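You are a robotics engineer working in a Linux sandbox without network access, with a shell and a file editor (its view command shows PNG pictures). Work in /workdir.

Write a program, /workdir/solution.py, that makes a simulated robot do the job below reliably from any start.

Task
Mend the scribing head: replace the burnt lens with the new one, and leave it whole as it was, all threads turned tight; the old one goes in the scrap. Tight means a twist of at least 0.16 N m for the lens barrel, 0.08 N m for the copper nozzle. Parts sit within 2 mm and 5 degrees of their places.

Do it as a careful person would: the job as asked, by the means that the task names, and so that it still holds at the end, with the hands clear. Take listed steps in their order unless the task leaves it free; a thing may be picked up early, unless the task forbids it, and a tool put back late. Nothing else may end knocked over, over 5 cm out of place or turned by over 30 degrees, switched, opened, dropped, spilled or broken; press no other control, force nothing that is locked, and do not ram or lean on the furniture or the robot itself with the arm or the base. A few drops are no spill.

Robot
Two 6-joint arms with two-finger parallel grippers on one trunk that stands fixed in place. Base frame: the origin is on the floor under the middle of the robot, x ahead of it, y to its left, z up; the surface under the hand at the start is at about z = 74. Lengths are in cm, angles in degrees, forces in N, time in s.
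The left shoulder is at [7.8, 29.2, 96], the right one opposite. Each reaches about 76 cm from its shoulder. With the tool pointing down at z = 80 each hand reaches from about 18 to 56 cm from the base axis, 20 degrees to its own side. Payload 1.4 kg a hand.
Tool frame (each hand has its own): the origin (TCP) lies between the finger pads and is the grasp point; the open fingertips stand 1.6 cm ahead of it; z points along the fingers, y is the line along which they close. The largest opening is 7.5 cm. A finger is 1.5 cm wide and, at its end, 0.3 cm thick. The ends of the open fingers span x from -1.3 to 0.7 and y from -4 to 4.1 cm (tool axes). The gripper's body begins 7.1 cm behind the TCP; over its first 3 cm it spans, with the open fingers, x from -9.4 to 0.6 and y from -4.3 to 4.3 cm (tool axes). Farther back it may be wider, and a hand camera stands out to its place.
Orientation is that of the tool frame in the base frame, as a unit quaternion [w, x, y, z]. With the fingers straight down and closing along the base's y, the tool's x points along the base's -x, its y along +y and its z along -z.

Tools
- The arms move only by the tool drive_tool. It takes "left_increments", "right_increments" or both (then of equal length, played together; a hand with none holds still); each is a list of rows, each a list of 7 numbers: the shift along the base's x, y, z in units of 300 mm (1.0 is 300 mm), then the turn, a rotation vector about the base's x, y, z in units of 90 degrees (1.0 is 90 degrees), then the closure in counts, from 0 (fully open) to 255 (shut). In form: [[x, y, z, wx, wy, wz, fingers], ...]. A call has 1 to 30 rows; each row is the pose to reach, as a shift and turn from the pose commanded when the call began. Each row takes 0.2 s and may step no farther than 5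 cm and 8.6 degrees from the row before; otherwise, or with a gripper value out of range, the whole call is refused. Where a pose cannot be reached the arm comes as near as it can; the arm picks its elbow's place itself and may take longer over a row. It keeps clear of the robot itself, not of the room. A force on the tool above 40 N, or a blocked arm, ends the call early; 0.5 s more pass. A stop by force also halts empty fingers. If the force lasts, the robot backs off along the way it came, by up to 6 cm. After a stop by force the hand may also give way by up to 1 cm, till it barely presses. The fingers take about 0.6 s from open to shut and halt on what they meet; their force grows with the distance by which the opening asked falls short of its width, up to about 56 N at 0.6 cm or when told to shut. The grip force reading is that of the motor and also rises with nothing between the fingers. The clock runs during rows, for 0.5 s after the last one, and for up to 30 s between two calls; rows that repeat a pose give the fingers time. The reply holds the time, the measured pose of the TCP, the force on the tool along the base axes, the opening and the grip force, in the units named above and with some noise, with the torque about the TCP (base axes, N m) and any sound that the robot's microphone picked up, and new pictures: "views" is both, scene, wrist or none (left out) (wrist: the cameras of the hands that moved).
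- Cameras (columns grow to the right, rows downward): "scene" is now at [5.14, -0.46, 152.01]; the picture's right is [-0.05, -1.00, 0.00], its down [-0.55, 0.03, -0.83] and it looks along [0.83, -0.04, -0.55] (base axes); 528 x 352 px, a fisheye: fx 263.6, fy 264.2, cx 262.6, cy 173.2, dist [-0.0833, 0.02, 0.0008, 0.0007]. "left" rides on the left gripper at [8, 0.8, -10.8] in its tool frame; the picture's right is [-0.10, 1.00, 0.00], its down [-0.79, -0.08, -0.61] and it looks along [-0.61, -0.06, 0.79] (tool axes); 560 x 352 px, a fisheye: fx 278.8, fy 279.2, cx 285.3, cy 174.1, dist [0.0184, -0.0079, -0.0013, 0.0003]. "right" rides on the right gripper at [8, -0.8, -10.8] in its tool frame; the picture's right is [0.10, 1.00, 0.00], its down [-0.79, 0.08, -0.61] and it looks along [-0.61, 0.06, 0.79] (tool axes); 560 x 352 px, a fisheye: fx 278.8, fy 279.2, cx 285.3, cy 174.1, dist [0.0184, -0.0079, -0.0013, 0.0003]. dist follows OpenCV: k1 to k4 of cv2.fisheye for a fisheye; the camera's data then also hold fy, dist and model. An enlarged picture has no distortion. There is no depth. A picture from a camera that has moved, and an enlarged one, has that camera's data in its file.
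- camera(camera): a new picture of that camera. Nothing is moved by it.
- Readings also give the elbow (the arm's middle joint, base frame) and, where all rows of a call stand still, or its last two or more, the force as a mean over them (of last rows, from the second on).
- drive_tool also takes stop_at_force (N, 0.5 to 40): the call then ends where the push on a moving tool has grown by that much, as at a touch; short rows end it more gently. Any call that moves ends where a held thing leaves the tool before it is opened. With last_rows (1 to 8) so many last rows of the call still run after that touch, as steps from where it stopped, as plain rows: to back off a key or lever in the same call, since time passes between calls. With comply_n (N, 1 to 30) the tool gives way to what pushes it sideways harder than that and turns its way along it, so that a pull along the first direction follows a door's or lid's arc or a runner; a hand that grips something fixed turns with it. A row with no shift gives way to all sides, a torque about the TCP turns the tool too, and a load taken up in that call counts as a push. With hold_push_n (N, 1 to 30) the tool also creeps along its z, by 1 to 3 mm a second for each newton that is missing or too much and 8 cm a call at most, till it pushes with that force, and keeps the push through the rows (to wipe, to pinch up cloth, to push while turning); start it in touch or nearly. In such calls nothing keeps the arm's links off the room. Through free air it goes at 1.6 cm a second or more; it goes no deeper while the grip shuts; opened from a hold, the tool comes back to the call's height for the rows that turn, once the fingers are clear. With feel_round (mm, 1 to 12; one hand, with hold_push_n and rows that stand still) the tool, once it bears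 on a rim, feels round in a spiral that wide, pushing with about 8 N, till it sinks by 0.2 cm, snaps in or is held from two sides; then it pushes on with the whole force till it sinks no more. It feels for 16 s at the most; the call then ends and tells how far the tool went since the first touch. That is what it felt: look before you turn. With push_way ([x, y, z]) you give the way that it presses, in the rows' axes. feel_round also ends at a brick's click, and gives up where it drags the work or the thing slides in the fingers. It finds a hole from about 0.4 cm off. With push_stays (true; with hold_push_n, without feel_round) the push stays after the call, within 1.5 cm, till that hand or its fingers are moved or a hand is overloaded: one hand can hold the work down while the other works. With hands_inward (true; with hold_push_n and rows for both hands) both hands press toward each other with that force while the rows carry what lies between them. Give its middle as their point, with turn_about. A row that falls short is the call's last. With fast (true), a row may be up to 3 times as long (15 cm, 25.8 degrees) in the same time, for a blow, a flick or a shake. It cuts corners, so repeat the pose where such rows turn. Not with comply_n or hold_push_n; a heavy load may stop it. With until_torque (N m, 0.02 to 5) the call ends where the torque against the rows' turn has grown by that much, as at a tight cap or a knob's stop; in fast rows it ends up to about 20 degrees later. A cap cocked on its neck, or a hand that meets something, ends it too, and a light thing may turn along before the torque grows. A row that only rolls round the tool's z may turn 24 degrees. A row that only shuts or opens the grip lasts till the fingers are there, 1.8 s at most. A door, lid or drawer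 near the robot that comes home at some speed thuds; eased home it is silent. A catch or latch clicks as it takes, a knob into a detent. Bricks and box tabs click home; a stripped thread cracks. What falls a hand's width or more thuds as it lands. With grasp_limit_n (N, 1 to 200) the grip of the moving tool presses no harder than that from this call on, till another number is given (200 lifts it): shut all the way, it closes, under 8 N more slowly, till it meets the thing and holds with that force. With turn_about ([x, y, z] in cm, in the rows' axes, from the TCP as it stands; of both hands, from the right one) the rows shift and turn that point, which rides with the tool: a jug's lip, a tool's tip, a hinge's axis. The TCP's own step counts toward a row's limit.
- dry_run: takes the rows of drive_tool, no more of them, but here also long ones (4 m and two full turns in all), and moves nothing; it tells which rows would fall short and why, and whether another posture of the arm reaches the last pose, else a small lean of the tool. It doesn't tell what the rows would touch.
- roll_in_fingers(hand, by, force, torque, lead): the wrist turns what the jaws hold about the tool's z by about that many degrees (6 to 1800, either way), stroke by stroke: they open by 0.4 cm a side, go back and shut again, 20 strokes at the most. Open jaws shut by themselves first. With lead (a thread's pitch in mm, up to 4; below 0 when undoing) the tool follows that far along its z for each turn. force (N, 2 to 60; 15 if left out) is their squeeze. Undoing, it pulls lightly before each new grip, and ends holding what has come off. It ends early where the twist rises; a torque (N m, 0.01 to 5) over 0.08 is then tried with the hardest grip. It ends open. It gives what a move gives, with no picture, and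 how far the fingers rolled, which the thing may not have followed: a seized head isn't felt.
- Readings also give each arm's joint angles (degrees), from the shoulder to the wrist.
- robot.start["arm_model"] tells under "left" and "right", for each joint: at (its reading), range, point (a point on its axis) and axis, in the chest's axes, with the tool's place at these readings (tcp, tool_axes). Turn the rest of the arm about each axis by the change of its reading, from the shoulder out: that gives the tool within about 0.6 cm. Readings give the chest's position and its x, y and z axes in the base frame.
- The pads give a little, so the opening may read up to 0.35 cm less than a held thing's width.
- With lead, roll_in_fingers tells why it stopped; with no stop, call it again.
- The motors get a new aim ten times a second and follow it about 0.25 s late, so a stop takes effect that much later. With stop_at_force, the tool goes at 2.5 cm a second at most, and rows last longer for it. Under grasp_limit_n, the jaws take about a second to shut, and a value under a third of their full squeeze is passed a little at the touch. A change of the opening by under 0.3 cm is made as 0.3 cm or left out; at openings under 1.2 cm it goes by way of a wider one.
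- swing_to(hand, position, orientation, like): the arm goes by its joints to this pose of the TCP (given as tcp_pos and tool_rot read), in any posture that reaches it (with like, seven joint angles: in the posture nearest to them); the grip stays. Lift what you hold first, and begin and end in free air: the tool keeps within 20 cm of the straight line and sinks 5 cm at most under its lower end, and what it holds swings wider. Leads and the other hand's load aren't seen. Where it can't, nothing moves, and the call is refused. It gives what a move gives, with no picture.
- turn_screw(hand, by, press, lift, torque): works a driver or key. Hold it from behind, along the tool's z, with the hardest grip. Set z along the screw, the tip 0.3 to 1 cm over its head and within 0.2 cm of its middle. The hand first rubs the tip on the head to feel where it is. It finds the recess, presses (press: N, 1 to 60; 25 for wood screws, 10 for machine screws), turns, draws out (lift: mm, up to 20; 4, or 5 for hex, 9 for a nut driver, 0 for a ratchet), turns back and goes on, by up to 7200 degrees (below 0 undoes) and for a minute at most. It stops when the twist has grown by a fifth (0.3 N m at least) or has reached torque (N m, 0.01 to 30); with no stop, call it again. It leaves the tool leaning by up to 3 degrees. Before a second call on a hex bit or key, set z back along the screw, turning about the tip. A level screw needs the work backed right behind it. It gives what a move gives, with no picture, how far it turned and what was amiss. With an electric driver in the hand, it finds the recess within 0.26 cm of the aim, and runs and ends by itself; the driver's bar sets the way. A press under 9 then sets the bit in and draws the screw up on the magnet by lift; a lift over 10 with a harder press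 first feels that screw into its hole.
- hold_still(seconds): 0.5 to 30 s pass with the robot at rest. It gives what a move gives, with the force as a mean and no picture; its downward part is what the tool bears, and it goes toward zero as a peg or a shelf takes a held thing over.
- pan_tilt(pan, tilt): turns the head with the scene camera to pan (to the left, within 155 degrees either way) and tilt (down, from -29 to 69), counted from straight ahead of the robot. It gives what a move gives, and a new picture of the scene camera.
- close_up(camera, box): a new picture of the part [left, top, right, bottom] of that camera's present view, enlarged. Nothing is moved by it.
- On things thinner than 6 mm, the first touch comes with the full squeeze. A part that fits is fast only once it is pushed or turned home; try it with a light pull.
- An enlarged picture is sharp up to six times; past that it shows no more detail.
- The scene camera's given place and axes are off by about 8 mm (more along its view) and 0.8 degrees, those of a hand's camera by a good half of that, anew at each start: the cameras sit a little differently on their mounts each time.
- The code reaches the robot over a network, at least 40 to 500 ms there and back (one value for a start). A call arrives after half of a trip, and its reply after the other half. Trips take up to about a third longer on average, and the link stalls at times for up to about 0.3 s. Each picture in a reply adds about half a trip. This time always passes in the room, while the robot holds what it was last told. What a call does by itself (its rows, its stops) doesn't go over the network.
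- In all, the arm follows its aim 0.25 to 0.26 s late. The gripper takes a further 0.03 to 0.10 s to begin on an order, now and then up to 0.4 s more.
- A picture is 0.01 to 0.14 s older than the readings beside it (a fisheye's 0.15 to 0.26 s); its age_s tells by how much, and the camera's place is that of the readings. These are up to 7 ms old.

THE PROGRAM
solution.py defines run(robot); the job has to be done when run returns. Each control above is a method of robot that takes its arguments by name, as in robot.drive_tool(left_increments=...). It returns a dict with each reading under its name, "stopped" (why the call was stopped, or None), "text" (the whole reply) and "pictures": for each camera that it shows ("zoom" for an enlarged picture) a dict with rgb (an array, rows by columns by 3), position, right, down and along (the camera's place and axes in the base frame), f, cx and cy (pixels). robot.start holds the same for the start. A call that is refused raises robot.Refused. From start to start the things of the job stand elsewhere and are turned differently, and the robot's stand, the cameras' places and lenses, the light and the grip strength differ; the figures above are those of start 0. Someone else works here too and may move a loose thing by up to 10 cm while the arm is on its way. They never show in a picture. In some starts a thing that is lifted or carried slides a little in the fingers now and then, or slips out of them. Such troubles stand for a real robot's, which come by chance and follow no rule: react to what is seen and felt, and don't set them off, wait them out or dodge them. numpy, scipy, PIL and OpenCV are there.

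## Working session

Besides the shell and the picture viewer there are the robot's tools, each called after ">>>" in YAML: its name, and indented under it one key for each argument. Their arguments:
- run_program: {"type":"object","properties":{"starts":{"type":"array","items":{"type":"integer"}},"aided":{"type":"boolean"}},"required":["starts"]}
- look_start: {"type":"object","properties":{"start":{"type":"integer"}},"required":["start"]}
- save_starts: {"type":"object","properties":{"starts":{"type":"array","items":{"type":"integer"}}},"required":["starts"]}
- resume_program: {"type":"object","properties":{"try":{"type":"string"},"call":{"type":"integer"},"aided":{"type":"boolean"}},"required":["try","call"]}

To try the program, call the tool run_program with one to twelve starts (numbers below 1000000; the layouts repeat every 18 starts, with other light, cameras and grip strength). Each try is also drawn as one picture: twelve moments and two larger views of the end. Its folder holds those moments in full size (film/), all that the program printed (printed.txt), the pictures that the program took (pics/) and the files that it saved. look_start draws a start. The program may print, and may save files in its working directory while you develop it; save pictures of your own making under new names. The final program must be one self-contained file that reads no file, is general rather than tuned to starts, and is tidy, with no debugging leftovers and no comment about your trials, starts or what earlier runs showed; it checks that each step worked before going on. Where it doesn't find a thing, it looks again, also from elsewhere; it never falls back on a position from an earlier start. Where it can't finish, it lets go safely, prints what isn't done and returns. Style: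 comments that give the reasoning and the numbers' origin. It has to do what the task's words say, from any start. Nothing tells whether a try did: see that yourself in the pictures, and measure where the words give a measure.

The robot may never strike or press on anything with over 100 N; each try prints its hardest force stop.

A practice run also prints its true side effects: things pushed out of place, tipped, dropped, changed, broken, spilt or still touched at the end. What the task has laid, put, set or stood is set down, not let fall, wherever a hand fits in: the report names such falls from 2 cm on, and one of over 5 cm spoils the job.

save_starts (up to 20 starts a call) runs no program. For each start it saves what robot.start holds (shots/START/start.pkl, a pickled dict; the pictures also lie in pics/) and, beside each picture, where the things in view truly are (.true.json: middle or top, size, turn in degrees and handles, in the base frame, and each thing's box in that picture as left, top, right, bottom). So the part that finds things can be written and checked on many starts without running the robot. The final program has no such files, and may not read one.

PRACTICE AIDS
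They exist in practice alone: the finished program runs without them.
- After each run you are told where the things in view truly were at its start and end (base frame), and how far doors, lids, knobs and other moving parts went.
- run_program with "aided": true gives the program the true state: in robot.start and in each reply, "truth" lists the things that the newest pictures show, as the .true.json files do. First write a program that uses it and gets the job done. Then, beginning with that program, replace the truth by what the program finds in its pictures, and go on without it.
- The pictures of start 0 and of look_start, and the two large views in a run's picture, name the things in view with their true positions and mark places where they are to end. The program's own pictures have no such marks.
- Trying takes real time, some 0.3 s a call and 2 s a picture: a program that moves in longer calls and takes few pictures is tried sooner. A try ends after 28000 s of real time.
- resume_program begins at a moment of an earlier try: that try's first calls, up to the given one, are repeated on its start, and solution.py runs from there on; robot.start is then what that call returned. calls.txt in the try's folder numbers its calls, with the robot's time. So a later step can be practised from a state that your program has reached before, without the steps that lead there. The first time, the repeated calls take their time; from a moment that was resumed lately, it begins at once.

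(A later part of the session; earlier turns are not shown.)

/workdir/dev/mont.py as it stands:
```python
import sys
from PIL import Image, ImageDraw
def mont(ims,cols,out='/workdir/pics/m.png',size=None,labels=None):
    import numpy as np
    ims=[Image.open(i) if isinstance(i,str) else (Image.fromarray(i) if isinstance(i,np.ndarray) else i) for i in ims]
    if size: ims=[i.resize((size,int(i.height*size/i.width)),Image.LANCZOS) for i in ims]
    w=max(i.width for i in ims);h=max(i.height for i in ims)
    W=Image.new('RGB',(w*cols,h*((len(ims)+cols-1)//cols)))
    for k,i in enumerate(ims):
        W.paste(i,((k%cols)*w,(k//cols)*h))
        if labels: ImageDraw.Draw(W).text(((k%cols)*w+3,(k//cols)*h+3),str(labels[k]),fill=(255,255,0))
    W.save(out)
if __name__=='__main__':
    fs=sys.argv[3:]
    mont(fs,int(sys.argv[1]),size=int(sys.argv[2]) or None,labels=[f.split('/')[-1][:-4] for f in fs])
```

```bash
cd /workdir && cat src/h_job.py
```

```text
# ---------------------------------------------------------------- the job

LEANS = {15: 0.0, 24: 0.6, 6: 0.8, 32: 1.5, -6: 2.0, 39: 2.5, 45: 3.0}     # and their cost; at 15 the TCP is under the wrist
LIFT = 1.5              # parts are carried this far above what they come off
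THREAD = 1080           # the barrel's thread is three turns long, at 1 mm a turn


class Job(Workplace):
    def __init__(self, robot):
        super().__init__(robot)
        self.burnt, self.new = Lens("burnt lens", True), Lens("new lens", False)
        self.rings, self.barrel = Pile("rings", ["white", "red", "blue"]), Barrel("barrel")
        self.head, self.tray = Head("head", [self.burnt, self.rings, self.barrel]), Tray("scrap tray")
        self.things = [self.head, self.tray, self.new]
        self.undone = 0.0       # degrees by which the barrel is unscrewed

    def survey(self):
        for self.arm in self.arms:
            self.stand_back()
        self.overview = View(self.robot.pan_tilt(pan=0, tilt=62)["pictures"]["scene"])
        first, second = itertools.tee(self.scene_views())
        if self.scan(first, [self.head], FROM_AFAR):
            raise Trouble("the head is nowhere to be seen")
        self.bench = Bench(self.overview, self.head)
        missing = self.scan(second, [self.tray, self.new], FROM_AFAR)
        self.arm = min(self.arms, key=lambda arm: arm.distance(self.head.T[:3, 3]))
        self.calibrate(self.head)
        for thing in missing:
            self.seek(thing)

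    # -- gripping

    @staticmethod
    def standoff(thing, height):
        """How far the hand backs off from a grip at this height to have its fingertips clear of the thing."""
        return thing.height - height + 3.2

    def reach_for(self, thing, height, width, choose):
        """Bring the open fingers round a thing at this height, with the lean and heading that `choose`
        gives for its place. It is looked at from above and again between the fingers: it may have been moved."""
        arm, back = self.arm, self.standoff(thing, height)
        arm.open_to(min(OPEN, width + 2.6))
        for _ in range(5):
            lean, heading = choose()
            hold, planned = holding(height, lean), thing.T
            self.travel(backed(held_at(planned, hold, heading), back))
            if not self.see(thing, 2.5):
                self.seek(thing)
            elif norm((thing.T - planned)[:3, 3]) < 2.5:
                grip, planned = held_at(thing.T, hold, heading), thing.T
                stopped = arm.follow(line(arm.T, backed(grip, back)) + line(backed(grip, back), grip, 1.5))
                if not stopped and self.see(thing, 0.8) and norm((thing.T - planned)[:3, 3]) < 0.8:
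                    if norm((held_at(thing.T, hold, heading) - arm.T)[:3, 3]) > 0.1:
                        arm.settle(held_at(thing.T, hold, heading), 0.1)
                    return hold, heading
                arm.move(backed(arm.T, back), 2)
        raise Trouble(f"the fingers can't be brought round the {thing.name}")

    def let_go(self, thing, height, width):
        self.arm.open_to(min(OPEN, width + 1.8))
        self.arm.move(backed(self.arm.T, self.standoff(thing, height)), 2)

    def see_load(self, view):
        """Measure how the part lies in the fingers now, since it may have slid."""
        part = self.arm.load
        if not (self.fit(view, part, 0.4, FREE) or self.fit(view, part, 1.5, FREE)):
            return False
        part.hold = inv(self.arm.T) @ part.T
        return True

    # -- carrying

    def places(self, part, goal):
        """Poses at which a part could be put on the head, in the tray or on the bench, with their costs."""
        if goal is self.head:
            return [(0.0, goal.T @ spin(0, goal.seat(part)))]
        if goal is self.tray:
            # 2 cm off its middle, the opening fingers still clear its walls.
            return [(0.2 * norm(xy), goal.T @ pose([*xy, TRAY_FLOOR])) for xy in itertools.product((-2, 0, 2), repeat=2)]
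        # On bare bench, handy for the arm, and with room for the hand beside each other thing.
        xy = self.head.T[:2, 3] + np.mgrid[-28:29:2, -28:29:2].reshape(2, -1).T
        room = self.bench.at(self.bench.room, xy)
        costs = np.where(room > 3.2, 0.4 * np.maximum(0, 5.5 - room), np.inf)
        costs += 0.08 * np.linalg.norm(xy - self.head.T[:2, 3], axis=1)
        costs += 0.2 * np.maximum(0, np.abs(np.linalg.norm(xy - self.arm.shoulder[:2], axis=1) - 36) - 9)
        for thing in self.things:
            if thing is not part:
                apart = np.linalg.norm(xy - thing.T[:2, 3], axis=1)
                costs += np.where(apart > thing.posts()[0][0] + 4.5, 0.35 * np.maximum(0, 13 - apart), np.inf)
        return [(costs[i], standing(xy[i])) for i in np.argsort(costs)[:24:2] if np.isfinite(costs[i])]

    def rise(self, part, goal):
        """From how high a part is lowered to its place."""
        return LIFT + (part.depth if goal is self.head else TRAY_H - TRAY_FLOOR if goal is self.tray else 0.5)

    def best_place(self, part, hold, goal):
        """The cost, pose and heading of the best way to put a part down with this hold."""
        planner, best = self.planner(part.width + 1.8, but=(part, goal)), (np.inf, None, None)
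        for cost, place in sorted(self.places(part, goal), key=lambda each: each[0]):
            if cost < best[0]:
                more, heading = planner.best(place, hold, self.standoff(part, part.grip_height), self.rise(part, goal))
                best = (cost + more, place, heading) if cost + more < best[0] else best
        return best

    def pick(self, part, goal):
        """Take a part off the head or the bench, with a lean that also suits where it is to go."""
        arm, head = self.arm, self.head
        owner = head if part in head.parts else part
        seat = head.seat(part) if owner is head else 0.0
        height, rise = seat + part.grip_height, self.rise(part, head if owner is head else None)

        def choose():
            planner, best = self.planner(part.width + 2.6, but=[owner]), (np.inf, None, None)
            for lean, cost in LEANS.items():
                more, heading = planner.best(owner.T, holding(height, lean), self.standoff(owner, height), rise)
                if cost + more < best[0]:
                    cost += more + self.best_place(part, holding(part.grip_height, lean), goal)[0]
                    best = (cost, lean, heading) if cost < best[0] else best
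            if best[1] is None:
                raise Trouble(f"the {part.name} is out of reach")
            return best[1:]

        self.reach_for(owner, height, part.width, choose)
        part.T = owner.T @ spin(0, seat)
        if not arm.squeeze(part.grip_force, part.width):
            self.let_go(owner, height, part.width)
            raise Trouble(f"the fingers did not shut on the {part.name}")
        (head.parts if owner is head else self.things).remove(part)
        arm.load, part.hold = part, inv(arm.T) @ part.T
        start = arm.T
        if owner is head:
            # Nothing else may come along, as the base would on a thread that still holds.
            arm.move(lifted(start, 1.0), 0.4)
            view = self.look(head, part)
            self.see_load(view)
            if self.fit(view, head, 1.2, FREE) and head.T[2, 3] > BENCH + 0.6:
                arm.move(start, 0.4)
                head.T = standing(head.T[:2, 3], yaw_of(head.T))
                head.parts.append(part)
                self.let_go(head, height, part.width)
                raise Trouble(f"the {part.name} is still fast")
        arm.move(lifted(start, rise), 0.8)

    def touch_down(self, goal):
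        """Lower the hand to about `goal`, till it stays 0.15 cm above its command: 3 N on these soft joints."""
        for depth in (0.25, 0.55, 0.85):
            self.arm.move(lifted(goal, -depth), 0.3, touching=True, rest=2)
            if gap(self.arm.read, self.arm.command)[2] > 0.15:
                break

    def set_down(self, part, goal):
        """Stand the held part in the tray, or on the bench if `goal` is None."""
        arm = self.arm
        for _ in range(4):
            _, place, heading = self.best_place(part, part.hold, goal)
            if place is None:
                raise Trouble(f"no place to set the {part.name} down")
            self.travel(held_at(lifted(place, self.rise(part, goal)), part.hold, heading))
            if goal is None:
                break
            planned = goal.T
            if not self.see(goal, 2.5):
                self.seek(goal)
            elif norm((goal.T - planned)[:3, 3]) < 3:
                place = goal.T @ inv(planned) @ place
                break
        else:
            raise Trouble(f"the {goal.name} can't be seen from the hand")
        self.see_load(self.look(part, margin=1))
        arm.move(held_at(lifted(place, 0.7), part.hold, heading))
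        self.touch_down(held_at(place, part.hold, heading))
        part.T, part.floor = place, BENCH + TRAY_FLOOR * (goal is self.tray)
        self.things.append(part)
        self.let_go(part, part.grip_height, part.width)
        if not self.see(part, 1.0):
            raise Trouble(f"the {part.name} does not stand where it was set down")

    def off_seat(self, part):
        """Look at a part over the head. Its shift from its seat, and its tilt, or None if either is not seen."""
        view = self.look(self.head, part)
        seen = self.see_load(view) if self.arm.load else self.fit(view, part, 0.6, FREE)
        self.things.append(part)
        seen = seen and (self.fit(view, self.head, 0.6) or self.fit(view, self.head, 2.5, yaws=range(-12, 13, 6)))
        self.things.pop()
        if not seen:
            return None
        T = inv(self.places(part, self.head)[0][1]) @ part.T
        return T[:3, 3], angle_between(T[:3, 2], UP)

    def put_on(self, part):
        """Put the held part on the head: line it up just above by sight, lower it, and see that it sits."""
        arm, head = self.arm, self.head

        def above(height):
            return held_at(lifted(self.places(part, head)[0][1], height), part.hold, heading)

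        for _ in range(4):
            _, place, heading = self.best_place(part, part.hold, head)
            if place is None:
                raise Trouble("the head is out of reach")
            self.travel(above(self.rise(part, head)))
            if self.off_seat(part) is None:
                self.seek(head)
            elif norm((self.places(part, head)[0][1] - place)[:3, 3]) < 3:
                break
        else:
            raise Trouble(f"the {part.name} and the head can't be seen together")
        for _ in range(4):
            for _ in range(3):
                arm.settle(above(part.depth + 0.25), 0.05, 0.6)
                off = self.off_seat(part)
                if off and norm(off[0][:2]) < 0.08:
                    break
            for height in np.arange(part.depth - 0.7, 0.5, -2.2):
                arm.move(above(height), 0.5, touching=True)
                if gap(arm.read, arm.command)[2] > 0.4:
                    break
            else:
                arm.move(above(-0.2), 0.2, touching=True, rest=2)
                off = self.off_seat(part)
                if off and abs(off[0][2]) < 0.17 and norm(off[0][:2]) < 0.2:
                    break
            arm.move(lifted(arm.T, 0.5), 0.5)
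        else:
            raise Trouble(f"the {part.name} won't go on to its seat")
        self.let_go(part, part.grip_height, part.width)
        off = self.off_seat(part)
        head.parts.append(part)
        if not (off and abs(off[0][2]) < 0.2 and norm(off[0][:2]) < 0.2 and off[1] < 4):
            raise Trouble(f"the {part.name} does not sit right")

    def carry(self, part, goal):
        self.pick(part, goal)
        if goal is self.head:
            self.put_on(part)
        else:
            self.set_down(part, goal)

    # -- threads

    def take_hold(self, height, width, clockwise):
        """Bring the fingers round the head's axis for turning. The hold, and the headings between which
        the hand can turn there, the first being the one to start from."""
        runs = []

        def choose():
            planner = self.planner(width + 1.6, but=[self.head])
            best = None
            for lean in (15, 24, 32, 6):
                hold = holding(height, lean)
                headings, costs = planner.costs(self.head.T, hold)
                labels, count = ndimage.label(costs < 3)
                hovers = planner.costs(self.head.T, hold, self.standoff(self.head, height))[1] < 3
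                for label in range(1, count + 1):
                    run, starts = headings[labels == label], headings[(labels == label) & hovers]
                    if len(starts) and (best is None or len(run) > len(best[1]) + 3):
                        best = lean, run, starts[-1 if clockwise else 0]
            if best is None:
                raise Trouble("the head is out of reach")
            runs.append(best[1][::-1] if clockwise else best[1])
            return best[0], best[2]

        hold, heading = self.reach_for(self.head, height, width, choose)
        return hold, heading, runs[-1][0], runs[-1][-1]

    def turn(self, hold, start, end, press=0.0, step=15, **options):
        """Turn the hand about the head's axis. Each cm of `press` is 22 N on these soft joints."""
        headings = np.linspace(start, end, int(np.ceil(abs(end - start) / step)) + 1)
        poses = [held_at(lifted(self.head.T, -press), hold, heading) for heading in headings]
        return self.arm.follow(poses, fast=step > 8, **options)

    def shift_grip(self, hold, start, end, width):
        """Open, turn back, and centre the fingers on the head again."""
        self.arm.open_to(width + 1.6)
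        self.turn(hold, start, end, step=20)
        yaw = yaw_of(self.head.T)
        if not self.fit(self.look(self.head), self.head, 0.8, yaws=range(-40, 41, 5)):
            raise Trouble("the head can't be seen between the fingers")
        self.arm.settle(held_at(self.head.T, hold, end), 0.12)
        return wrap(yaw_of(self.head.T) - yaw)

    def grip(self, force, width):
        if not self.arm.squeeze(force, width):
            raise Trouble("the fingers did not shut on the head's thread")

    def unscrew(self):
        """The head stands loose, so the hand presses it down while it turns: 18 N to break the thread
        loose, which takes 0.25 N m, and 4 N after that."""
        head, width, height = self.head, self.barrel.width, self.head.rim + self.barrel.grip_height + 0.1
        hold, heading, first, last = self.take_hold(height, width, clockwise=False)
        while self.undone < THREAD + 60:
            stuck = self.undone < 20
            end = min(last, heading + (30 if stuck else THREAD + 70 - self.undone))
            self.grip(56 if stuck else 35, width)
            if stuck:
                self.turn(hold, heading, heading, 0.8, touching=True, rest=2)
            self.turn(hold, heading, end, 0.8 if stuck else 0.2, 5 if stuck else 15, touching=True)
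            self.turn(hold, end, end, touching=True, rest=0) if stuck else None
            self.undone += end - heading
            head.rim = min(RIM_FREE, RIM_TIGHT + self.undone / 3600)
            if self.undone < THREAD + 60:
                heading = first
                self.undone -= self.shift_grip(hold, end, heading, width)
        self.let_go(head, height, width)

    def twist(self, hold, start, end, torque, press):
        """Turn on in small steps till the wrist reads this torque twice. Returns the heading if it does."""
        step = torque / 0.3     # the wrist winds up by 0.15 N m a degree: so half of the torque at a step
        self.turn(hold, start, start, press, touching=True, rest=2)
        for heading in np.arange(start - step, end, -step):
            self.turn(hold, heading, heading, press, touching=True)
            if self.arm.moment[2] > torque:
                self.turn(hold, heading, heading, press, touching=True, rest=0)
                if self.arm.moment[2] > torque:
                    return heading
        return None

    def screw_on(self):
        head, width, height = self.head, self.barrel.width, RIM_TIGHT + self.barrel.grip_height + 0.2
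        hold, heading, first, last = self.take_hold(height, width, clockwise=True)
        self.undone = THREAD
        while self.undone > -720:
            self.grip(30, width)
            stopped = self.turn(hold, heading, last, 0.3, touching=True, until_torque=0.12)
            end = last + wrap(heading_of(self.arm.T) - last)
            self.undone -= heading - end
            head.rim = max(RIM_TIGHT, RIM_TIGHT + self.undone / 3600)
            heading = max(end, last + 50) if stopped else first
            self.undone -= self.shift_grip(hold, end, heading, width)
            if stopped:
                self.grip(56, width)
                end = self.twist(hold, heading, heading - 36, 0.55, 0.85)
                self.turn(hold, *[heading_of(self.arm.T)] * 2, touching=True)
                if end is not None:
                    break
                self.shift_grip(hold, heading - 36, first, width)
                heading = first
        else:
            raise Trouble("the barrel does not come tight")
        self.let_go(head, height, width)

    def tighten_nozzle(self):
        head, width, height = self.head, 2 * NOZZLE_R, RIM_TIGHT + NOZZLE_FOOT + 0.75
        hold, heading, first, last = self.take_hold(height, width, clockwise=True)
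        self.grip(56, width)
        end = self.twist(hold, heading, heading - 12, 0.22, 0.3)
        self.turn(hold, *[heading_of(self.arm.T)] * 2, touching=True)
        self.let_go(head, height, width)
        if end is None:
            raise Trouble("the nozzle does not come tight")

    def work(self):
        self.survey()
        self.unscrew()
        self.carry(self.barrel, None)
        self.carry(self.rings, None)
        self.carry(self.burnt, self.tray)
        self.carry(self.new, self.head)
        self.carry(self.rings, self.head)
        self.carry(self.barrel, self.head)
        self.screw_on()
        self.tighten_nozzle()
        self.stand_back()
```

```bash
cd /workdir && cut -c1-230 runs/016_start23/dbg.txt | grep -v "^ *[0-9]* *squeeze\|touch lag" | head -150
```

```text
   0  survey  t 0.0
   4   scan [('head', [29.7, 7.6, 74.0])]
   5   scan [('scrap tray', [22.1, 38.3, 74.0]), ('new lens', [32.2, 21.9, 74.0])]
   5   calibrate head t None
   5    route 15 to [24.32 12.74 91.88] hd -43 lean 16 clear 2.1
   6    miss [-0.2   0.   -0.3  -0.35  0.32  0.38]
   7    fingers True [-0.07 -0.    0.55]
   8    learn 0.97 0 pred [ 1.46  0.38  0.45  0.92 -2.43 -1.09] at [30.3   9.25 74.  ] trust [1.]
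   8    route 8 to [23.3   7.31 91.97] hd 16 lean 15 clear 4.1
  10    learn 1.00 0 pred [ 0.33 -0.44 -0.12 -0.6  -0.05  0.72] at [30.67  8.96 74.02] trust [0.99 0.99]
  10    route 15 to [31.48 16.18 91.97] hd -96 lean 15 clear 3.2
  12    learn 0.99 0 pred [-0.13  0.22  0.05  0.16 -0.14  1.33] at [30.36  9.43 73.93] trust [0.96 0.95 0.96]
  12    route 9 to [25.01 13.95 92.  ] hd -40 lean 0 clear 4.4
  14    learn 0.91 0 pred [ 0.   -0.13 -0.02 -0.23  0.06 -0.63] at [30.4   9.32 74.03] trust [0.96 0.95 0.94 0.97]
  14    TRUE scribing head [29.6, 8.6, 76.6] y-17 t0; lens [32.1, 23.0, 74.9] y-17 t0; lens barrel [29.6, 8.6, 82.7] y-17 t0
  14  unscrew  t None
  15   route 12 to [31.72 11.58 92.36] hd -120 lean 15 clear 2.3
  17   fit head 1.00 d [-0.02  0.06  0.02 -0.1   0.21  0.05] at [30.38  9.38 74.02]
  19   fit head 0.98 d [-0.2  -0.22 -0.   -0.24  0.21 -0.28] at [30.17  9.17 74.01]
  29   fit head 0.97 d [ 0.16  0.11 -0.01  0.13 -0.12  0.43] at [30.33  9.28 74.  ]
  35   fit head 0.96 d [-0.04  0.    0.03 -0.04  0.15 -0.02] at [30.29  9.28 74.03]
  41   fit head 0.97 d [ 0.18 -0.1  -0.01  0.    0.08  2.87] at [30.47  9.18 74.02]
  47   fit head 0.96 d [ 0.03  0.01  0.01  0.03 -0.03  0.33] at [30.5   9.19 74.02]
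  53   fit head 0.96 d [-0.04 -0.06  0.   -0.02  0.04  0.03] at [30.46  9.12 74.02]
  59   fit head 0.97 d [ 0.06 -0.    0.   -0.05 -0.02  0.42] at [30.52  9.12 74.02]
  65   fit head 0.97 d [ 0.02 -0.01 -0.01  0.09 -0.01  0.28] at [30.54  9.11 74.01]
  70    TRUE scribing head [29.8, 8.4, 76.6] y-13 t0; lens [32.1, 23.0, 74.9] y-17 t0; lens barrel [29.9, 8.4, 83.0] y55 t0
  70  pick barrel t 131.8
  71   route 3 to [28.68 10.9  92.67] hd -40 lean 15 clear 2.6
  73   fit head 0.93 d [-0.02 -0.02  0.03  0.3  -0.17  0.09] at [30.51  9.09 74.04]
  75   fit head 0.94 d [ 0.07 -0.04 -0.03 -0.14 -0.05  0.1 ] at [30.58  9.05 74.01]
  78   fit barrel 0.93 d [ 0.06 -0.02 -0.    0.24 -0.1  -0.  ] at [30.59  9.16 79.38]
  78   fit head 0.96 d [ 0.05 -0.05  0.05 -0.62 -0.5  -0.06] at [30.63  9.   74.06]
  79  set_down barrel t 146.4
  79   route 13 to [38.27 -0.85 81.15] hd -20 lean 15 clear 1.5
  81   fit barrel 0.95 d [ 0.09 -0.   -0.04 -0.06 -0.37  0.  ] at [38.71 -0.92 76.09]
  86   fit barrel 1.00 d [-0.05  0.06  0.05 -0.04 -0.13  0.  ] at [38.58 -0.95 74.05]
  86    TRUE scribing head [29.8, 8.4, 76.6] y-13 t0; lens [32.1, 23.0, 74.9] y-17 t0; lens barrel [37.7, -1.6, 78.4] y75 t0
  86  pick rings t None
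  87   route 5 to [29.09 10.44 88.78] hd -40 lean 16 clear 2.2
  89   fit head 0.91 d [-0.    0.07 -0.09  0.29  0.22  0.16] at [30.63  9.07 73.97]
  91   fit head 0.86 d [-0.11 -0.18 -0.05 -0.01  0.28 -0.47] at [30.52  8.88 73.92]
  96   fit rings 0.95 d [-0.03  0.04  0.06  0.24  0.13  0.  ] at [30.56  8.92 81.08]
  96   fit head 0.90 d [ 0.05  0.05  0.11 -0.15 -0.09  0.13] at [30.57  8.93 74.03]
  97  set_down rings t 174.6
  97   route 12 to [42.37 17.02 78.14] hd -20 lean 15 clear 1.8
  99   fit rings 0.81 d [ 0.06  0.01 -0.04 -0.02 -0.01  0.  ] at [42.46 17.01 75.98]
 105   fit rings 0.88 d [-0.11 -0.04 -0.17  0.21  0.42  0.18] at [42.46 16.89 73.83]
 105    TRUE scribing head [29.8, 8.4, 76.6] y-13 t0; lens [32.1, 23.0, 74.9] y-17 t0; lens barrel [37.7, -1.6, 78.4] y75 t0; spacer ring [41.9, 16.2, 74.9] y3 t0; cover window [41.9, 16.2, 76.3] y3 t0; gas ring [41.8, 16.2, 77.7]
 105  pick burnt lens scrap tray t None
 106   route 5 to [29.67  9.83 84.66] hd -41 lean 15 clear 1.6
 108   fit head 0.89 d [ 0.01 -0.05 -0.08 -0.02  0.17 -0.23] at [30.57  8.88 73.95]
 109   miss [-0.1   0.19  0.38 -0.03 -0.09  0.21]
 110   fit head 0.79 d [-0.01  0.03 -0.03  0.2   0.02  0.29] at [30.57  8.91 73.93]
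 115   fit burnt lens 0.90 d [-0.02  0.02  0.08  0.35  0.42 -0.  ] at [30.55  9.03 79.74]
 115   fit head 0.89 d [ 0.02  0.08  0.12  0.42 -0.1   0.33] at [30.59  8.99 74.05]
 116  set_down burnt lens scrap tray t 205.2
 116   route 17 to [25.54 39.62 79.81] hd 91 lean 14 clear 1.4
 118   fit scrap tray 1.00 d [-0.31  0.36  0.14  1.88 -0.16  1.1 ] at [22.43 40.37 74.12]
 119   fit burnt lens 0.77 d [ 0.05  0.12  0.    0.12 -0.18  0.  ] at [25.56 39.81 77.78]
 124   fit burnt lens 0.96 d [ 0.06 -0.05 -0.08 -0.31  0.49  0.01] at [25.3  40.15 74.43]
 124    TRUE scribing head [29.8, 8.4, 76.6] y-13 t0; lens [32.1, 23.0, 74.9] y-17 t0; lens barrel [37.7, -1.6, 78.4] y75 t0; spacer ring [41.9, 16.2, 74.9] y3 t0; cover window [41.9, 16.2, 76.3] y3 t0; gas ring [41.8, 16.2, 77.7]
 124  pick new lens head t None
 125   route 22 to [31.86 24.23 79.84] hd -29 lean 15 clear 2.2
 127   fit new lens 0.95 d [-0.23  0.02 -0.09  1.18  0.41  0.01] at [32.66 23.61 73.9 ]
 129   fit new lens 0.96 d [-0.   -0.09 -0.05 -0.19 -0.26 -0.02] at [32.66 23.52 73.85]
 133  put_on new lens t 236.4
 133   route 12 to [30.5   9.03 83.05] hd -40 lean 15 clear 1.9
 135   fit new lens 0.93 d [-0.03 -0.06  0.08  0.94 -0.96 -0.  ] at [30.71  8.83 81.04]
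 135   fit head 0.75 d [-0.08 -0.05 -0.    0.02 -0.1  -0.1 ] at [30.51  8.94 74.05]
 135   off (array([-0.2 ,  0.07,  2.19]), 1.4944315090771414)
 139   fit new lens 1.00 d [ 0.07 -0.03 -0.07 -0.23 -0.41 -0.  ] at [30.55  8.88 79.37]
 139   fit head 0.89 d [0.03 0.01 0.01 0.03 0.09 0.04] at [30.54  8.95 74.06]
 139   off (array([0.  , 0.06, 0.51]), 0.5824938590691641)
 141   fit new lens 1.00 d [ 0.03 -0.02 -0.08 -0.22 -0.23 -0.  ] at [30.64  8.84 78.63]
 141   fit head 0.86 d [ 0.01  0.05 -0.07 -0.08 -0.05  0.15] at [30.54  8.99 73.99]
 141   off (array([-0.1 ,  0.13, -0.16]), 0.43506040798700046)
 144   fit new lens 0.93 d [-0.03  0.19  0.16  0.64  0.51  0.  ] at [30.61  9.03 78.79]
 144   fit head 0.89 d [ 0.08  0.08  0.07 -0.04 -0.12  0.06] at [30.62  9.07 74.06]
 144   off (array([ 0.02,  0.05, -0.07]), 0.5259552769167264)
 144    TRUE scribing head [29.8, 8.4, 76.6] y-13 t0; lens [29.8, 8.4, 79.7] y-27 t0; lens barrel [37.7, -1.6, 78.4] y75 t0; spacer ring [41.9, 16.2, 74.9] y3 t0; cover window [41.9, 16.2, 76.3] y3 t0; gas ring [41.8, 16.2, 77.7] 
 144  pick rings head t None
 145   route 5 to [40.69 17.52 82.39] hd -20 lean 15 clear 1.6
 146   miss [ 0.11 -0.21  0.28 -0.26 -0.41 -0.04]
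 147   fit rings 0.89 d [ 0.03  0.12 -0.06 -0.07  0.08  0.1 ] at [42.49 17.01 73.77]
 149   fit rings 0.91 d [ 0.05 -0.16  0.01  0.04 -0.06  0.15] at [42.54 16.85 73.78]
 152  put_on rings t 266.1
 152   route 12 to [30.51  9.21 84.42] hd -40 lean 15 clear 1.9
 154   fit rings 0.92 d [ 0.   -0.04  0.11  0.   -0.08  0.  ] at [30.53  9.07 82.15]
 154   fit head 0.89 d [-0.11 -0.13 -0.    0.19 -0.23 -0.22] at [30.52  8.94 74.06]
 154   off (array([ 0.01, -0.16,  1.89]), 0.5526075249471193)
 158   fit rings 0.93 d [-0.04  0.02 -0.    0.23  0.19  0.  ] at [30.39  9.03 80.83]
 158   fit head 0.90 d [ 0.03 -0.03 -0.07 -0.5   0.16 -0.33] at [30.55  8.91 73.99]
 158   off (array([ 0.18, -0.05,  0.64]), 0.5658058435566776)
 162   fit rings 0.90 d [ 0.05  0.01  0.02 -0.07  0.01  0.  ] at [30.65  8.84 80.97]
 162   fit head 0.87 d [-0.04  0.04  0.04  0.4  -0.12  0.31] at [30.51  8.94 74.03]
 162   off (array([-0.17,  0.06,  0.74]), 0.685786439231486)
 166   fit rings 0.92 d [-0.   -0.   -0.04  0.06 -0.25  0.  ] at [30.46  8.96 80.85]
 166   fit head 0.88 d [ 0.07  0.01 -0.07 -0.27  0.1  -0.2 ] at [30.58  8.95 73.96]
 166   off (array([0.12, 0.04, 0.69]), 0.5544922321978433)
 168   fit rings 0.87 d [-0.04  0.02  0.01  0.33  0.33 -0.  ] at [30.53  9.01 80.13]
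 168   fit head 0.90 d [0.   0.09 0.02 0.27 0.21 0.43] at [30.58  9.04 73.98]
 168   off (array([ 0.07,  0.04, -0.06]), 0.1971700097995776)
 171   fit rings 0.94 d [-0.    0.04  0.05  0.01  0.02  0.  ] at [30.53  9.05 80.18]
 171   fit head 0.91 d [ 0.01  0.03  0.09 -0.02 -0.13 -0.06] at [30.59  9.07 74.07]
 171   off (array([ 0.07,  0.03, -0.09]), 0.35291942938271487)
 171    TRUE scribing head [29.8, 8.4, 76.6] y-13 t0; lens [29.8, 8.4, 79.7] y-27 t0; lens barrel [37.7, -1.6, 78.4] y75 t0; spacer ring [29.8, 8.4, 81.1] y-18 t0; cover window [29.8, 8.4, 82.5] y-18 t0; gas ring [29.7, 8.5, 83.9]
 171  pick barrel head t None
 172   route 5 to [36.06 -0.05 88.1 ] hd -20 lean 15 clear 2.2
 174   fit barrel 1.00 d [-0.01 -0.   -0.06 -0.07 -0.13 -0.02] at [38.57 -0.95 73.99]
 176   fit barrel 0.91 d [ 0.09  0.06 -0.04  0.29  0.28  0.01] at [38.66 -0.89 73.95]
 181   miss [-0.16  0.18 -0.36  0.31  0.41 -0.08]
 181  put_on barrel t 306.9
 181   route 13 to [30.42  9.22 91.55] hd -40 lean 15 clear 1.5
 182   !! the barrel slipped out of the fingers
 182  Traceback (most recent call last):
  File "solution.py", line 1612, in traced
    try: main(robot)
         ~~~~^^^^^^^
  File "solution.py", line 1617, in <lambda>
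    traced(robot,lambda robot:Job(robot).work())
                              ~~~~~~~~~~~~~~~^^
  File "solution.py", line 1529, in work
    self.carry(self.barrel, self.head)
    ~~~~~~~~~~^^^^^^^^^^^^^^^^^^^^^^^^
  File "solution.py", line 1404, in carry
    self.put_on(part)
    ~~~~~~~~~~~^^^^^^
  File "solution.py", line 1574, in g
    try: r=f(self,*a,**k)
           ~^^^^^^^^^^^^^
  File "solution.py", line 1370, in put_on
    self.travel(above(self.rise(part, head)))
    ~~~~~~~~~~~^^^^^^^^^^^^^^^^^^^^^^^^^^^^^^
  File "solution.py", line 1032, in travel
    stopped = arm.follow(self.planner(arm.opening, load=arm.load).route(goal, 2.0 if arm.load else 3.0))
  File "solution.py", line 1574, in g
    try: r=f(self,*a,**k)
           ~^^^^^^^^^^^^^
  File "solution.py", line 745, in follow
    stopped = self.send(rows + rows[-1:] * rest, **options)
  File "solution.py", line 1574, in g
    try: r=f(self,*a,**k)
           ~^^^^^^^^^^^^^
  File "solution.py", line 731, in send
    raise Slipped(f"the {self.load.name} slipped out of the fingers")
<run_path>.Slipped: the barrel slipped out of the fingers
```

```bash
cd /workdir && cat dev/tools.py; python3 - <<'E'
import pickle,numpy as np
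np.set_printoptions(suppress=True,precision=2,linewidth=200)
L=pickle.load(open('runs/016_start23/log.pkl','rb'))
for i in range(175,len(L)):
    n,k,r=L[i]
    print(i,n,{a:(len(b) if isinstance(b,list) and 'incr' in a else b) for a,b in k.items()},r.get('clock'),r.get('left_tcp_pos'),r.get('left_opening'),r.get('left_grip_force'),r.get('left_contact_force'),r.get('stopped'))
print(L[-1][2]['text'])
E
cat runs/016_start23/printed.txt | head -40; ls runs/016_start23 runs/016_start23/film
```

```text
import sys,pickle,glob,json
sys.path.insert(0,'/workdir/dev')
from mont import mont
for _f in sorted(glob.glob('/workdir/src/[a-y]_*.py')): exec(compile(open(_f).read(),_f,'exec'))
np.set_printoptions(suppress=True,linewidth=170,precision=2)
class Fake:
    def __init__(s,start): s.start=start
def draw(view,edges=None,solids=(),im=None,gamma=0.8):
    if im is None: im=(255*np.clip(view.image/1.9,0,1)**gamma).astype(np.uint8).copy()
    for so in solids: cv2.polylines(im,[cv2.convexHull(np.clip(view.pix(so),-3000,3000).astype(np.int32))],True,(255,255,0),1)
    if edges is not None and len(edges):
        uv,n,off,found=find_edges(view,edges,2.5)
        for u,o,f in zip(uv,off,found): cv2.circle(im,tuple(np.round(u).astype(int)),1,(0,255,0) if f and abs(o)<1.5 else (255,0,255),-1)
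    return im
def truths(n):
    d={}
    for c in ['scene','right','left']:
        for t in json.load(open(f'/workdir/shots/{n%18}/pics/000_{c}.true.json'))['things']: d[t['name']]=t
    return d
def replay(run):
    L=pickle.load(open(glob.glob(f'/workdir/runs/{run:03d}_*/log.pkl')[0],'rb')); return L
def survey_log(lay):
    n=lay+18
    return pickle.load(open(sorted(glob.glob(f'/workdir/runs/01[34]_start{n}/log.pkl'))[-1],'rb'))
def all_truth(L):
    d={}
    for _,_,r in L:
        for t in r.get('truth',[]) or []: d[t['name']]=t
    return d
175 drive_tool {'left_increments': 9, 'views': 'none'} 298.9 [37.41, -1.06, 78.99] 7.22 0.2 [-2.2, 1.8, 0.5] None
176 close_up {'camera': 'left', 'box': [156, 58, 418, 320]} None None None None None None
177 drive_tool {'left_increments': 2, 'views': 'none'} 300.6 [37.75, -1.11, 79.1] 7.22 0.1 [-2.0, 1.3, 1.0] None
178 drive_tool {'left_increments': 2, 'views': 'none'} 301.8 [37.53, -0.97, 78.99] 7.22 0.0 [-0.2, -0.4, -1.3] None
179 drive_tool {'left_increments': 2, 'views': 'none'} 303.0 [37.63, -1.09, 79.1] 7.22 0.1 [3.8, -3.6, -0.4] None
180 drive_tool {'left_increments': 4, 'views': 'none', 'grasp_limit_n': 45} 305.3 [37.61, -1.07, 79.07] 4.61 44.8 [0.3, -0.3, 0.9] None
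181 drive_tool {'left_increments': 4, 'views': 'none'} 306.9 [37.45, -0.89, 80.71] 4.61 44.4 [0.3, -1.2, -3.1] None
182 drive_tool {'left_increments': 14, 'views': 'none'} 310.3 [33.91, 4.28, 89.81] 1.12 0.1 [0.4, -0.3, -0.2] stopped in row 8 (left hand): the held thing left the tool; the commanded pose is now the measured one
clock: 310.3
left_tcp_pos: [33.91, 4.28, 89.81]
left_tool_rot: [0.107, 0.306, 0.944, -0.055]
left_contact_force: [0.4, -0.3, -0.2]
left_moment: [-0.04, 0.03, -0.01]
left_opening: 1.12
left_grip_force: 0.1
left_joint angles: [41.6, 22.3, 0.0, 95.8, 48.1, 89.1, 5.8]
left_elbow: [14.99, 22.0, 120.4]
right_tcp_pos: [28.32, -38.36, 101.1]
right_tool_rot: [-0.001, 0.175, 0.985, 0.001]
right_contact_force: [-0.2, 0.7, 0.1]
right_moment: [0.0, 0.03, -0.03]
right_opening: 7.5
right_grip_force: 0.0
right_joint angles: [-20.5, 2.6, 0.0, 94.8, 82.6, 89.9, -0.4]
right_elbow: [8.99, -31.11, 122.4]
left joints allow a turn about the tool's z of: [130.0, -110.0]
chest position: [-0.01, 0.01, 96.0]
chest axes: [[1.0, 0.0, 0.0], [0.0, 1.0, 0.0], [0.0, 0.0, 1.0]]
head pan, tilt: [0.0, 62.1]
stopped in row 8 (left hand): the held thing left the tool; the commanded pose is now the measured one
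in put_on
    self.travel(above(self.rise(part, head)))
    ~~~~~~~~~~~^^^^^^^^^^^^^^^^^^^^^^^^^^^^^^
  File "solution.py", line 1032, in travel
    stopped = arm.follow(self.planner(arm.opening, load=arm.load).route(goal, 2.0 if arm.load else 3.0))
  File "solution.py", line 1574, in g
    try: r=f(self,*a,**k)
           ~^^^^^^^^^^^^^
  File "solution.py", line 745, in follow
    stopped = self.send(rows + rows[-1:] * rest, **options)
  File "solution.py", line 1574, in g
    try: r=f(self,*a,**k)
           ~^^^^^^^^^^^^^
  File "solution.py", line 731, in send
    raise Slipped(f"the {self.load.name} slipped out of the fingers")
<run_path>.Slipped: the barrel slipped out of the fingers

runs/016_start23:
calls.txt
dbg.txt
film
film.png
fits.pkl
log.pkl
pics
printed.txt
solution.py

runs/016_start23/film:
00_0s.png
01_22s.png
02_47s.png
03_63s.png
04_81s.png
05_99s.png
06_126s.png
07_150s.png
08_180s.png
09_214s.png
10_270s.png
11_310s.png
```

```bash
cd /workdir && for s in 18 22; do echo == $s; cut -c1-330 runs/016_start$s/dbg.txt | awk '/pick rings/{p=1} p' | grep -v "File\|~~\|\^\^" | head -32; done
```

```text
== 18
  94  pick rings t None
  95   route 5 to [44.67  3.02 88.87] hd -35 lean 15 clear 2.5
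  97   fit head 0.93 d [ 0.05  0.16 -0.19  0.47  0.38  0.32] at [46.35  1.96 73.95]
  99   fit head 0.90 d [ 0.05 -0.02 -0.06  0.17  0.06  0.04] at [46.4   1.94 73.89]
 103   squeeze (15, 3.49) True 3.47
 105   fit rings 0.75 d [-0.12  0.03  0.21  0.39  0.19 -0.  ] at [46.39  1.82 81.25]
 105   fit head 0.86 d [-0.1  -0.13  0.21 -0.48 -0.28 -0.29] at [46.3   1.81 74.1 ]
 106  set_down rings t 174.7
 106   route 12 to [34.03 -4.02 77.92] hd -50 lean 15 clear 1.8
 108   fit rings 0.72 d [ 0.01  0.   -0.01 -0.27 -0.11  0.  ] at [34.33 -4.24 76.27]
 109   miss [ 0.08 -0.    0.73 -0.16 -0.07 -0.05]
 110   touch lag [ 0.19 -0.32  0.2  -0.56 -0.67 -0.22] F [-2.27  2.6  16.61] M 0.01 hd -50.6 z 75.87
 112   miss [ 0.06 -0.01 -0.82 -0.07 -0.05  0.  ]
 113   fit rings 0.29 d [ 0.03  0.11 -0.39 -1.59 -1.   -0.09] at [34.33 -4.08 73.61]
 113   !! the rings does not stand where it was set down
 113  Traceback (most recent call last):
    try: main(robot)
    traced(robot,lambda robot:Job(robot).work())
    self.carry(self.rings, None)
    self.set_down(part, goal)
    try: r=f(self,*a,**k)
    raise Trouble(f"the {part.name} does not stand where it was set down")
<run_path>.Trouble: the rings does not stand where it was set down

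== 22
  79  pick rings t None
  80   route 5 to [ 25.57 -20.5   88.79] hd 52 lean 15 clear 2.2
  82   fit head 0.95 d [-0.01  0.08 -0.03  0.33  0.05  0.09] at [ 26.86 -18.99  74.02]
  84   fit head 0.90 d [-0.01  0.09 -0.01 -0.17  0.05  0.11] at [ 26.85 -18.9   74.  ]
  86   squeeze (15, 3.49) True 3.38
  88   fit rings 0.97 d [ 0.03 -0.03  0.02 -0.58  0.36 -0.  ] at [ 26.85 -18.93  81.12]
  88   fit head 0.89 d [ 0.01 -0.05  0.12  0.23  0.02 -0.12] at [ 26.87 -18.94  74.12]
  89  set_down rings t 159.3
  89   route 18 to [ 32.56 -32.82  78.15] hd -22 lean 15 clear 1.7
  91   fit rings 0.88 d [-0.04 -0.    0.01 -0.39 -0.39  0.  ] at [ 32.76 -33.04  76.15]
  93   touch lag [ 0.28 -0.03 -0.06 -0.63 -0.27 -0.05] F [-0.68 -0.28 12.92] M 0.0 hd -22.3 z 75.84
  94   touch lag [ 0.26 -0.05  0.15 -0.59 -0.05 -0.05] F [-2.42  0.31 26.97] M -0.08 hd -22.3 z 75.74
  95   touch lag [ 0.08 -0.08  0.27 -0.64  0.32 -0.04] F [-2.83  0.79 30.32] M -0.06 hd -22.3 z 75.57
  97   miss [ 0.13  0.22 -0.32  0.38  0.22  0.05]
  98   fit rings 0.79 d [ 0.2  -0.04  1.42 -0.19  0.21  0.  ] at [ 33.07 -32.98  75.42]
  98    TRUE scribing head [26.8, -18.5, 76.6] y-80 t0; lens [42.3, -16.5, 74.9] y-119 t0; lens barrel [32.6, -6.6, 78.4] y20 t0; spacer ring [33.3, -32.2, 76.3] y-156 t0; cover window [33.3, -32.2, 77.7] y-156 t0; gas ring [33.3, -32.3, 79.1] y-155 t0; burnt lens [33.3, -32.2, 74.9] y-156 t0
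  98  pick burnt lens scrap tray t None
  99   route 17 to [ 26.36 -20.08  84.75] hd 68 lean 15 clear 1.0
 101   fit head 0.64 d [ 0.01  0.12 -0.09  0.18 -0.37 -0.2 ] at [ 26.88 -18.83  74.03]
 103   fit head 0.61 d [ 0.04  0.05 -0.04 -0.16 -0.16 -0.12] at [ 26.92 -18.78  74.  ]
 105   squeeze (15, 3.49) False 0.0
 107   !! the fingers did not shut on the burnt lens
 107  Traceback (most recent call last):
    try: main(robot)
    traced(robot,lambda robot:Job(robot).work())
    self.carry(self.burnt, self.tray)
    self.pick(part, goal)
    try: r=f(self,*a,**k)
    raise Trouble(f"the fingers did not shut on the {part.name}")
<run_path>.Trouble: the fingers did not shut on the burnt lens
```

View /workdir/runs/016_start23/film.png

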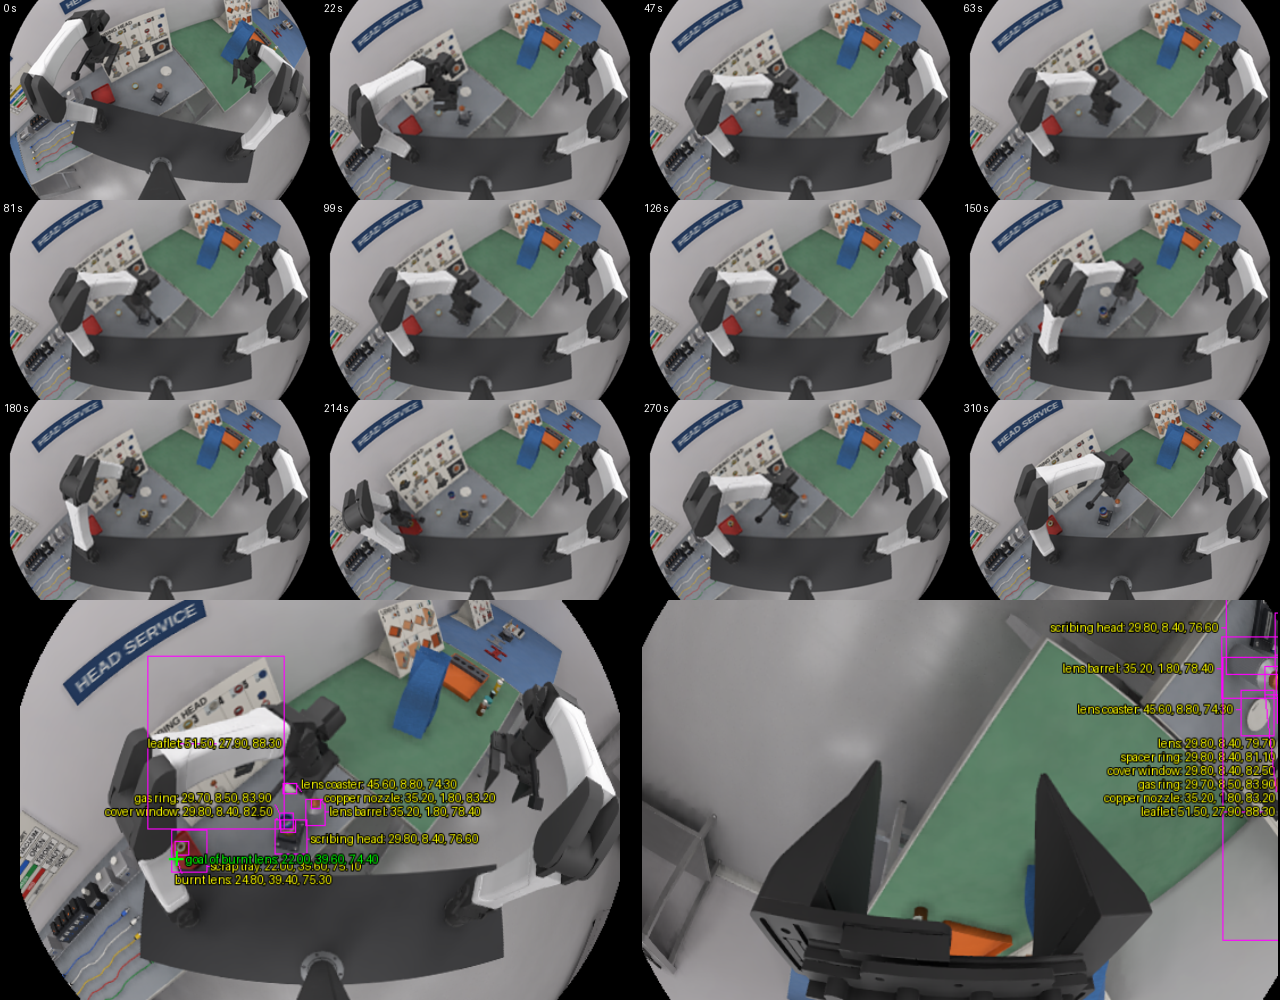

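```bash
cd /workdir && python3 - <<'E'
import pickle,numpy as np,cv2
np.set_printoptions(suppress=True,precision=2,linewidth=200)
ims=[]
for s,idx in ((18,(99,105)),(22,(84,88)),(23,(91,96))):
    L=pickle.load(open(f'runs/016_start{s}/log.pkl','rb'))
    for i in idx:
        ims.append(cv2.resize(L[i][2]['pictures']['zoom']['rgb'],(480,480),interpolation=cv2.INTER_AREA))
    for i in range(idx[0]-1,idx[1]+2):
        n,k,r=L[i]
        side='left' if s!=22 else 'right'
        print(s,i,n,r.get('clock'),r.get(side+'_tcp_pos'),r.get(side+'_opening'),r.get(side+'_grip_force'),r.get(side+'_contact_force'),[ (t['name'],t['centre']) for t in r.get('truth',[]) or [] if t['name'] in('burnt lens','spacer ring')])
m=np.vstack([np.hstack(ims[0::2]),np.hstack(ims[1::2])])
cv2.imwrite('pics/m.png',m[...,::-1])
E
```

```text
18 98 drive_tool 164.8 [46.77, 1.47, 82.71] 6.09 0.1 [-0.4, 0.5, 0.3] [('spacer ring', [46.9, 1.5, 81.1]), ('burnt lens', [46.9, 1.5, 79.7])]
18 99 close_up None None None None None [('spacer ring', [46.9, 1.5, 81.1]), ('burnt lens', [46.9, 1.5, 79.7])]
18 100 drive_tool 166.2 [46.83, 1.34, 82.37] 6.09 0.1 [-2.6, 1.1, 0.5] [('spacer ring', [46.9, 1.5, 81.1]), ('burnt lens', [46.9, 1.5, 79.7])]
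18 101 drive_tool 167.3 [47.01, 1.13, 82.51] 6.09 0.1 [-2.9, 2.0, -0.6] [('spacer ring', [46.9, 1.5, 81.1]), ('burnt lens', [46.9, 1.5, 79.7])]
18 102 drive_tool 168.3 [46.65, 1.45, 82.33] 6.09 0.2 [2.9, -2.3, -0.7] [('spacer ring', [46.9, 1.5, 81.1]), ('burnt lens', [46.9, 1.5, 79.7])]
18 103 drive_tool 171.5 [46.64, 1.26, 82.44] 3.47 15.7 [1.5, -2.1, 1.4] [('spacer ring', [46.9, 1.6, 81.1]), ('burnt lens', [46.9, 1.6, 79.7])]
18 104 drive_tool 173.0 [46.7, 1.15, 83.4] 3.47 15.4 [-1.8, 0.2, -1.6] [('spacer ring', [47.0, 1.5, 82.1]), ('burnt lens', [46.9, 1.5, 80.7])]
18 105 close_up None None None None None [('spacer ring', [47.0, 1.5, 82.1]), ('burnt lens', [46.9, 1.5, 80.7])]
18 106 drive_tool 174.7 [46.58, 1.34, 84.29] 3.47 15.7 [2.5, -1.9, -0.9] [('spacer ring', [46.8, 1.6, 82.9]), ('burnt lens', [46.8, 1.6, 81.5])]
22 83 drive_tool 151.6 [26.56, -18.23, 82.49] 6.12 0.1 [0.6, -0.7, 1.5] [('spacer ring', [26.8, -18.5, 81.1]), ('burnt lens', [26.8, -18.5, 79.7])]
22 84 close_up None None None None None [('spacer ring', [26.8, -18.5, 81.1]), ('burnt lens', [26.8, -18.5, 79.7])]
22 85 drive_tool 153.1 [26.5, -18.22, 82.32] 6.12 0.1 [-0.8, -0.1, 0.7] [('spacer ring', [26.8, -18.5, 81.1]), ('burnt lens', [26.8, -18.5, 79.7])]
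22 86 drive_tool 156.3 [26.52, -18.27, 82.29] 3.38 13.1 [-0.3, -0.5, 0.8] [('spacer ring', [26.8, -18.5, 81.1]), ('burnt lens', [26.8, -18.5, 79.7])]
22 87 drive_tool 157.8 [26.53, -18.3, 83.19] 3.38 12.9 [0.4, -0.3, -1.5] [('spacer ring', [26.8, -18.5, 82.0]), ('burnt lens', [26.8, -18.5, 80.6])]
22 88 close_up None None None None None [('spacer ring', [26.8, -18.5, 82.0]), ('burnt lens', [26.8, -18.5, 80.6])]
22 89 drive_tool 159.3 [26.44, -18.33, 84.16] 3.38 13.1 [1.0, 0.1, -1.9] [('spacer ring', [26.7, -18.5, 83.0]), ('burnt lens', [26.7, -18.5, 81.6])]
23 90 drive_tool 164.7 [29.5, 9.09, 82.23] 6.12 0.0 [-0.2, 0.0, 0.8] [('spacer ring', [29.8, 8.5, 81.1]), ('burnt lens', [29.8, 8.5, 79.7])]
23 91 close_up None None None None None [('spacer ring', [29.8, 8.5, 81.1]), ('burnt lens', [29.8, 8.5, 79.7])]
23 92 drive_tool 166.5 [29.56, 8.94, 82.27] 6.12 0.0 [-0.7, 1.1, 0.2] [('spacer ring', [29.8, 8.5, 81.1]), ('burnt lens', [29.8, 8.5, 79.7])]
23 93 drive_tool 167.7 [29.52, 8.92, 82.16] 6.12 0.1 [-1.0, 1.3, 1.7] [('spacer ring', [29.8, 8.5, 81.1]), ('burnt lens', [29.8, 8.5, 79.7])]
23 94 drive_tool 171.0 [29.52, 8.91, 82.15] 3.47 13.9 [0.0, -0.1, 0.1] [('spacer ring', [29.8, 8.4, 81.1]), ('burnt lens', [29.8, 8.4, 79.7])]
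23 95 drive_tool 172.6 [29.58, 8.85, 83.05] 3.47 13.9 [-0.8, 0.1, -3.0] [('spacer ring', [29.8, 8.4, 82.0]), ('burnt lens', [29.8, 8.4, 79.7])]
23 96 close_up None None None None None [('spacer ring', [29.8, 8.4, 82.0]), ('burnt lens', [29.8, 8.4, 79.7])]
23 97 drive_tool 174.6 [29.62, 8.87, 84.02] 3.47 13.4 [-0.1, -0.9, -2.0] [('spacer ring', [29.8, 8.4, 82.9]), ('burnt lens', [29.8, 8.4, 79.7])]
```

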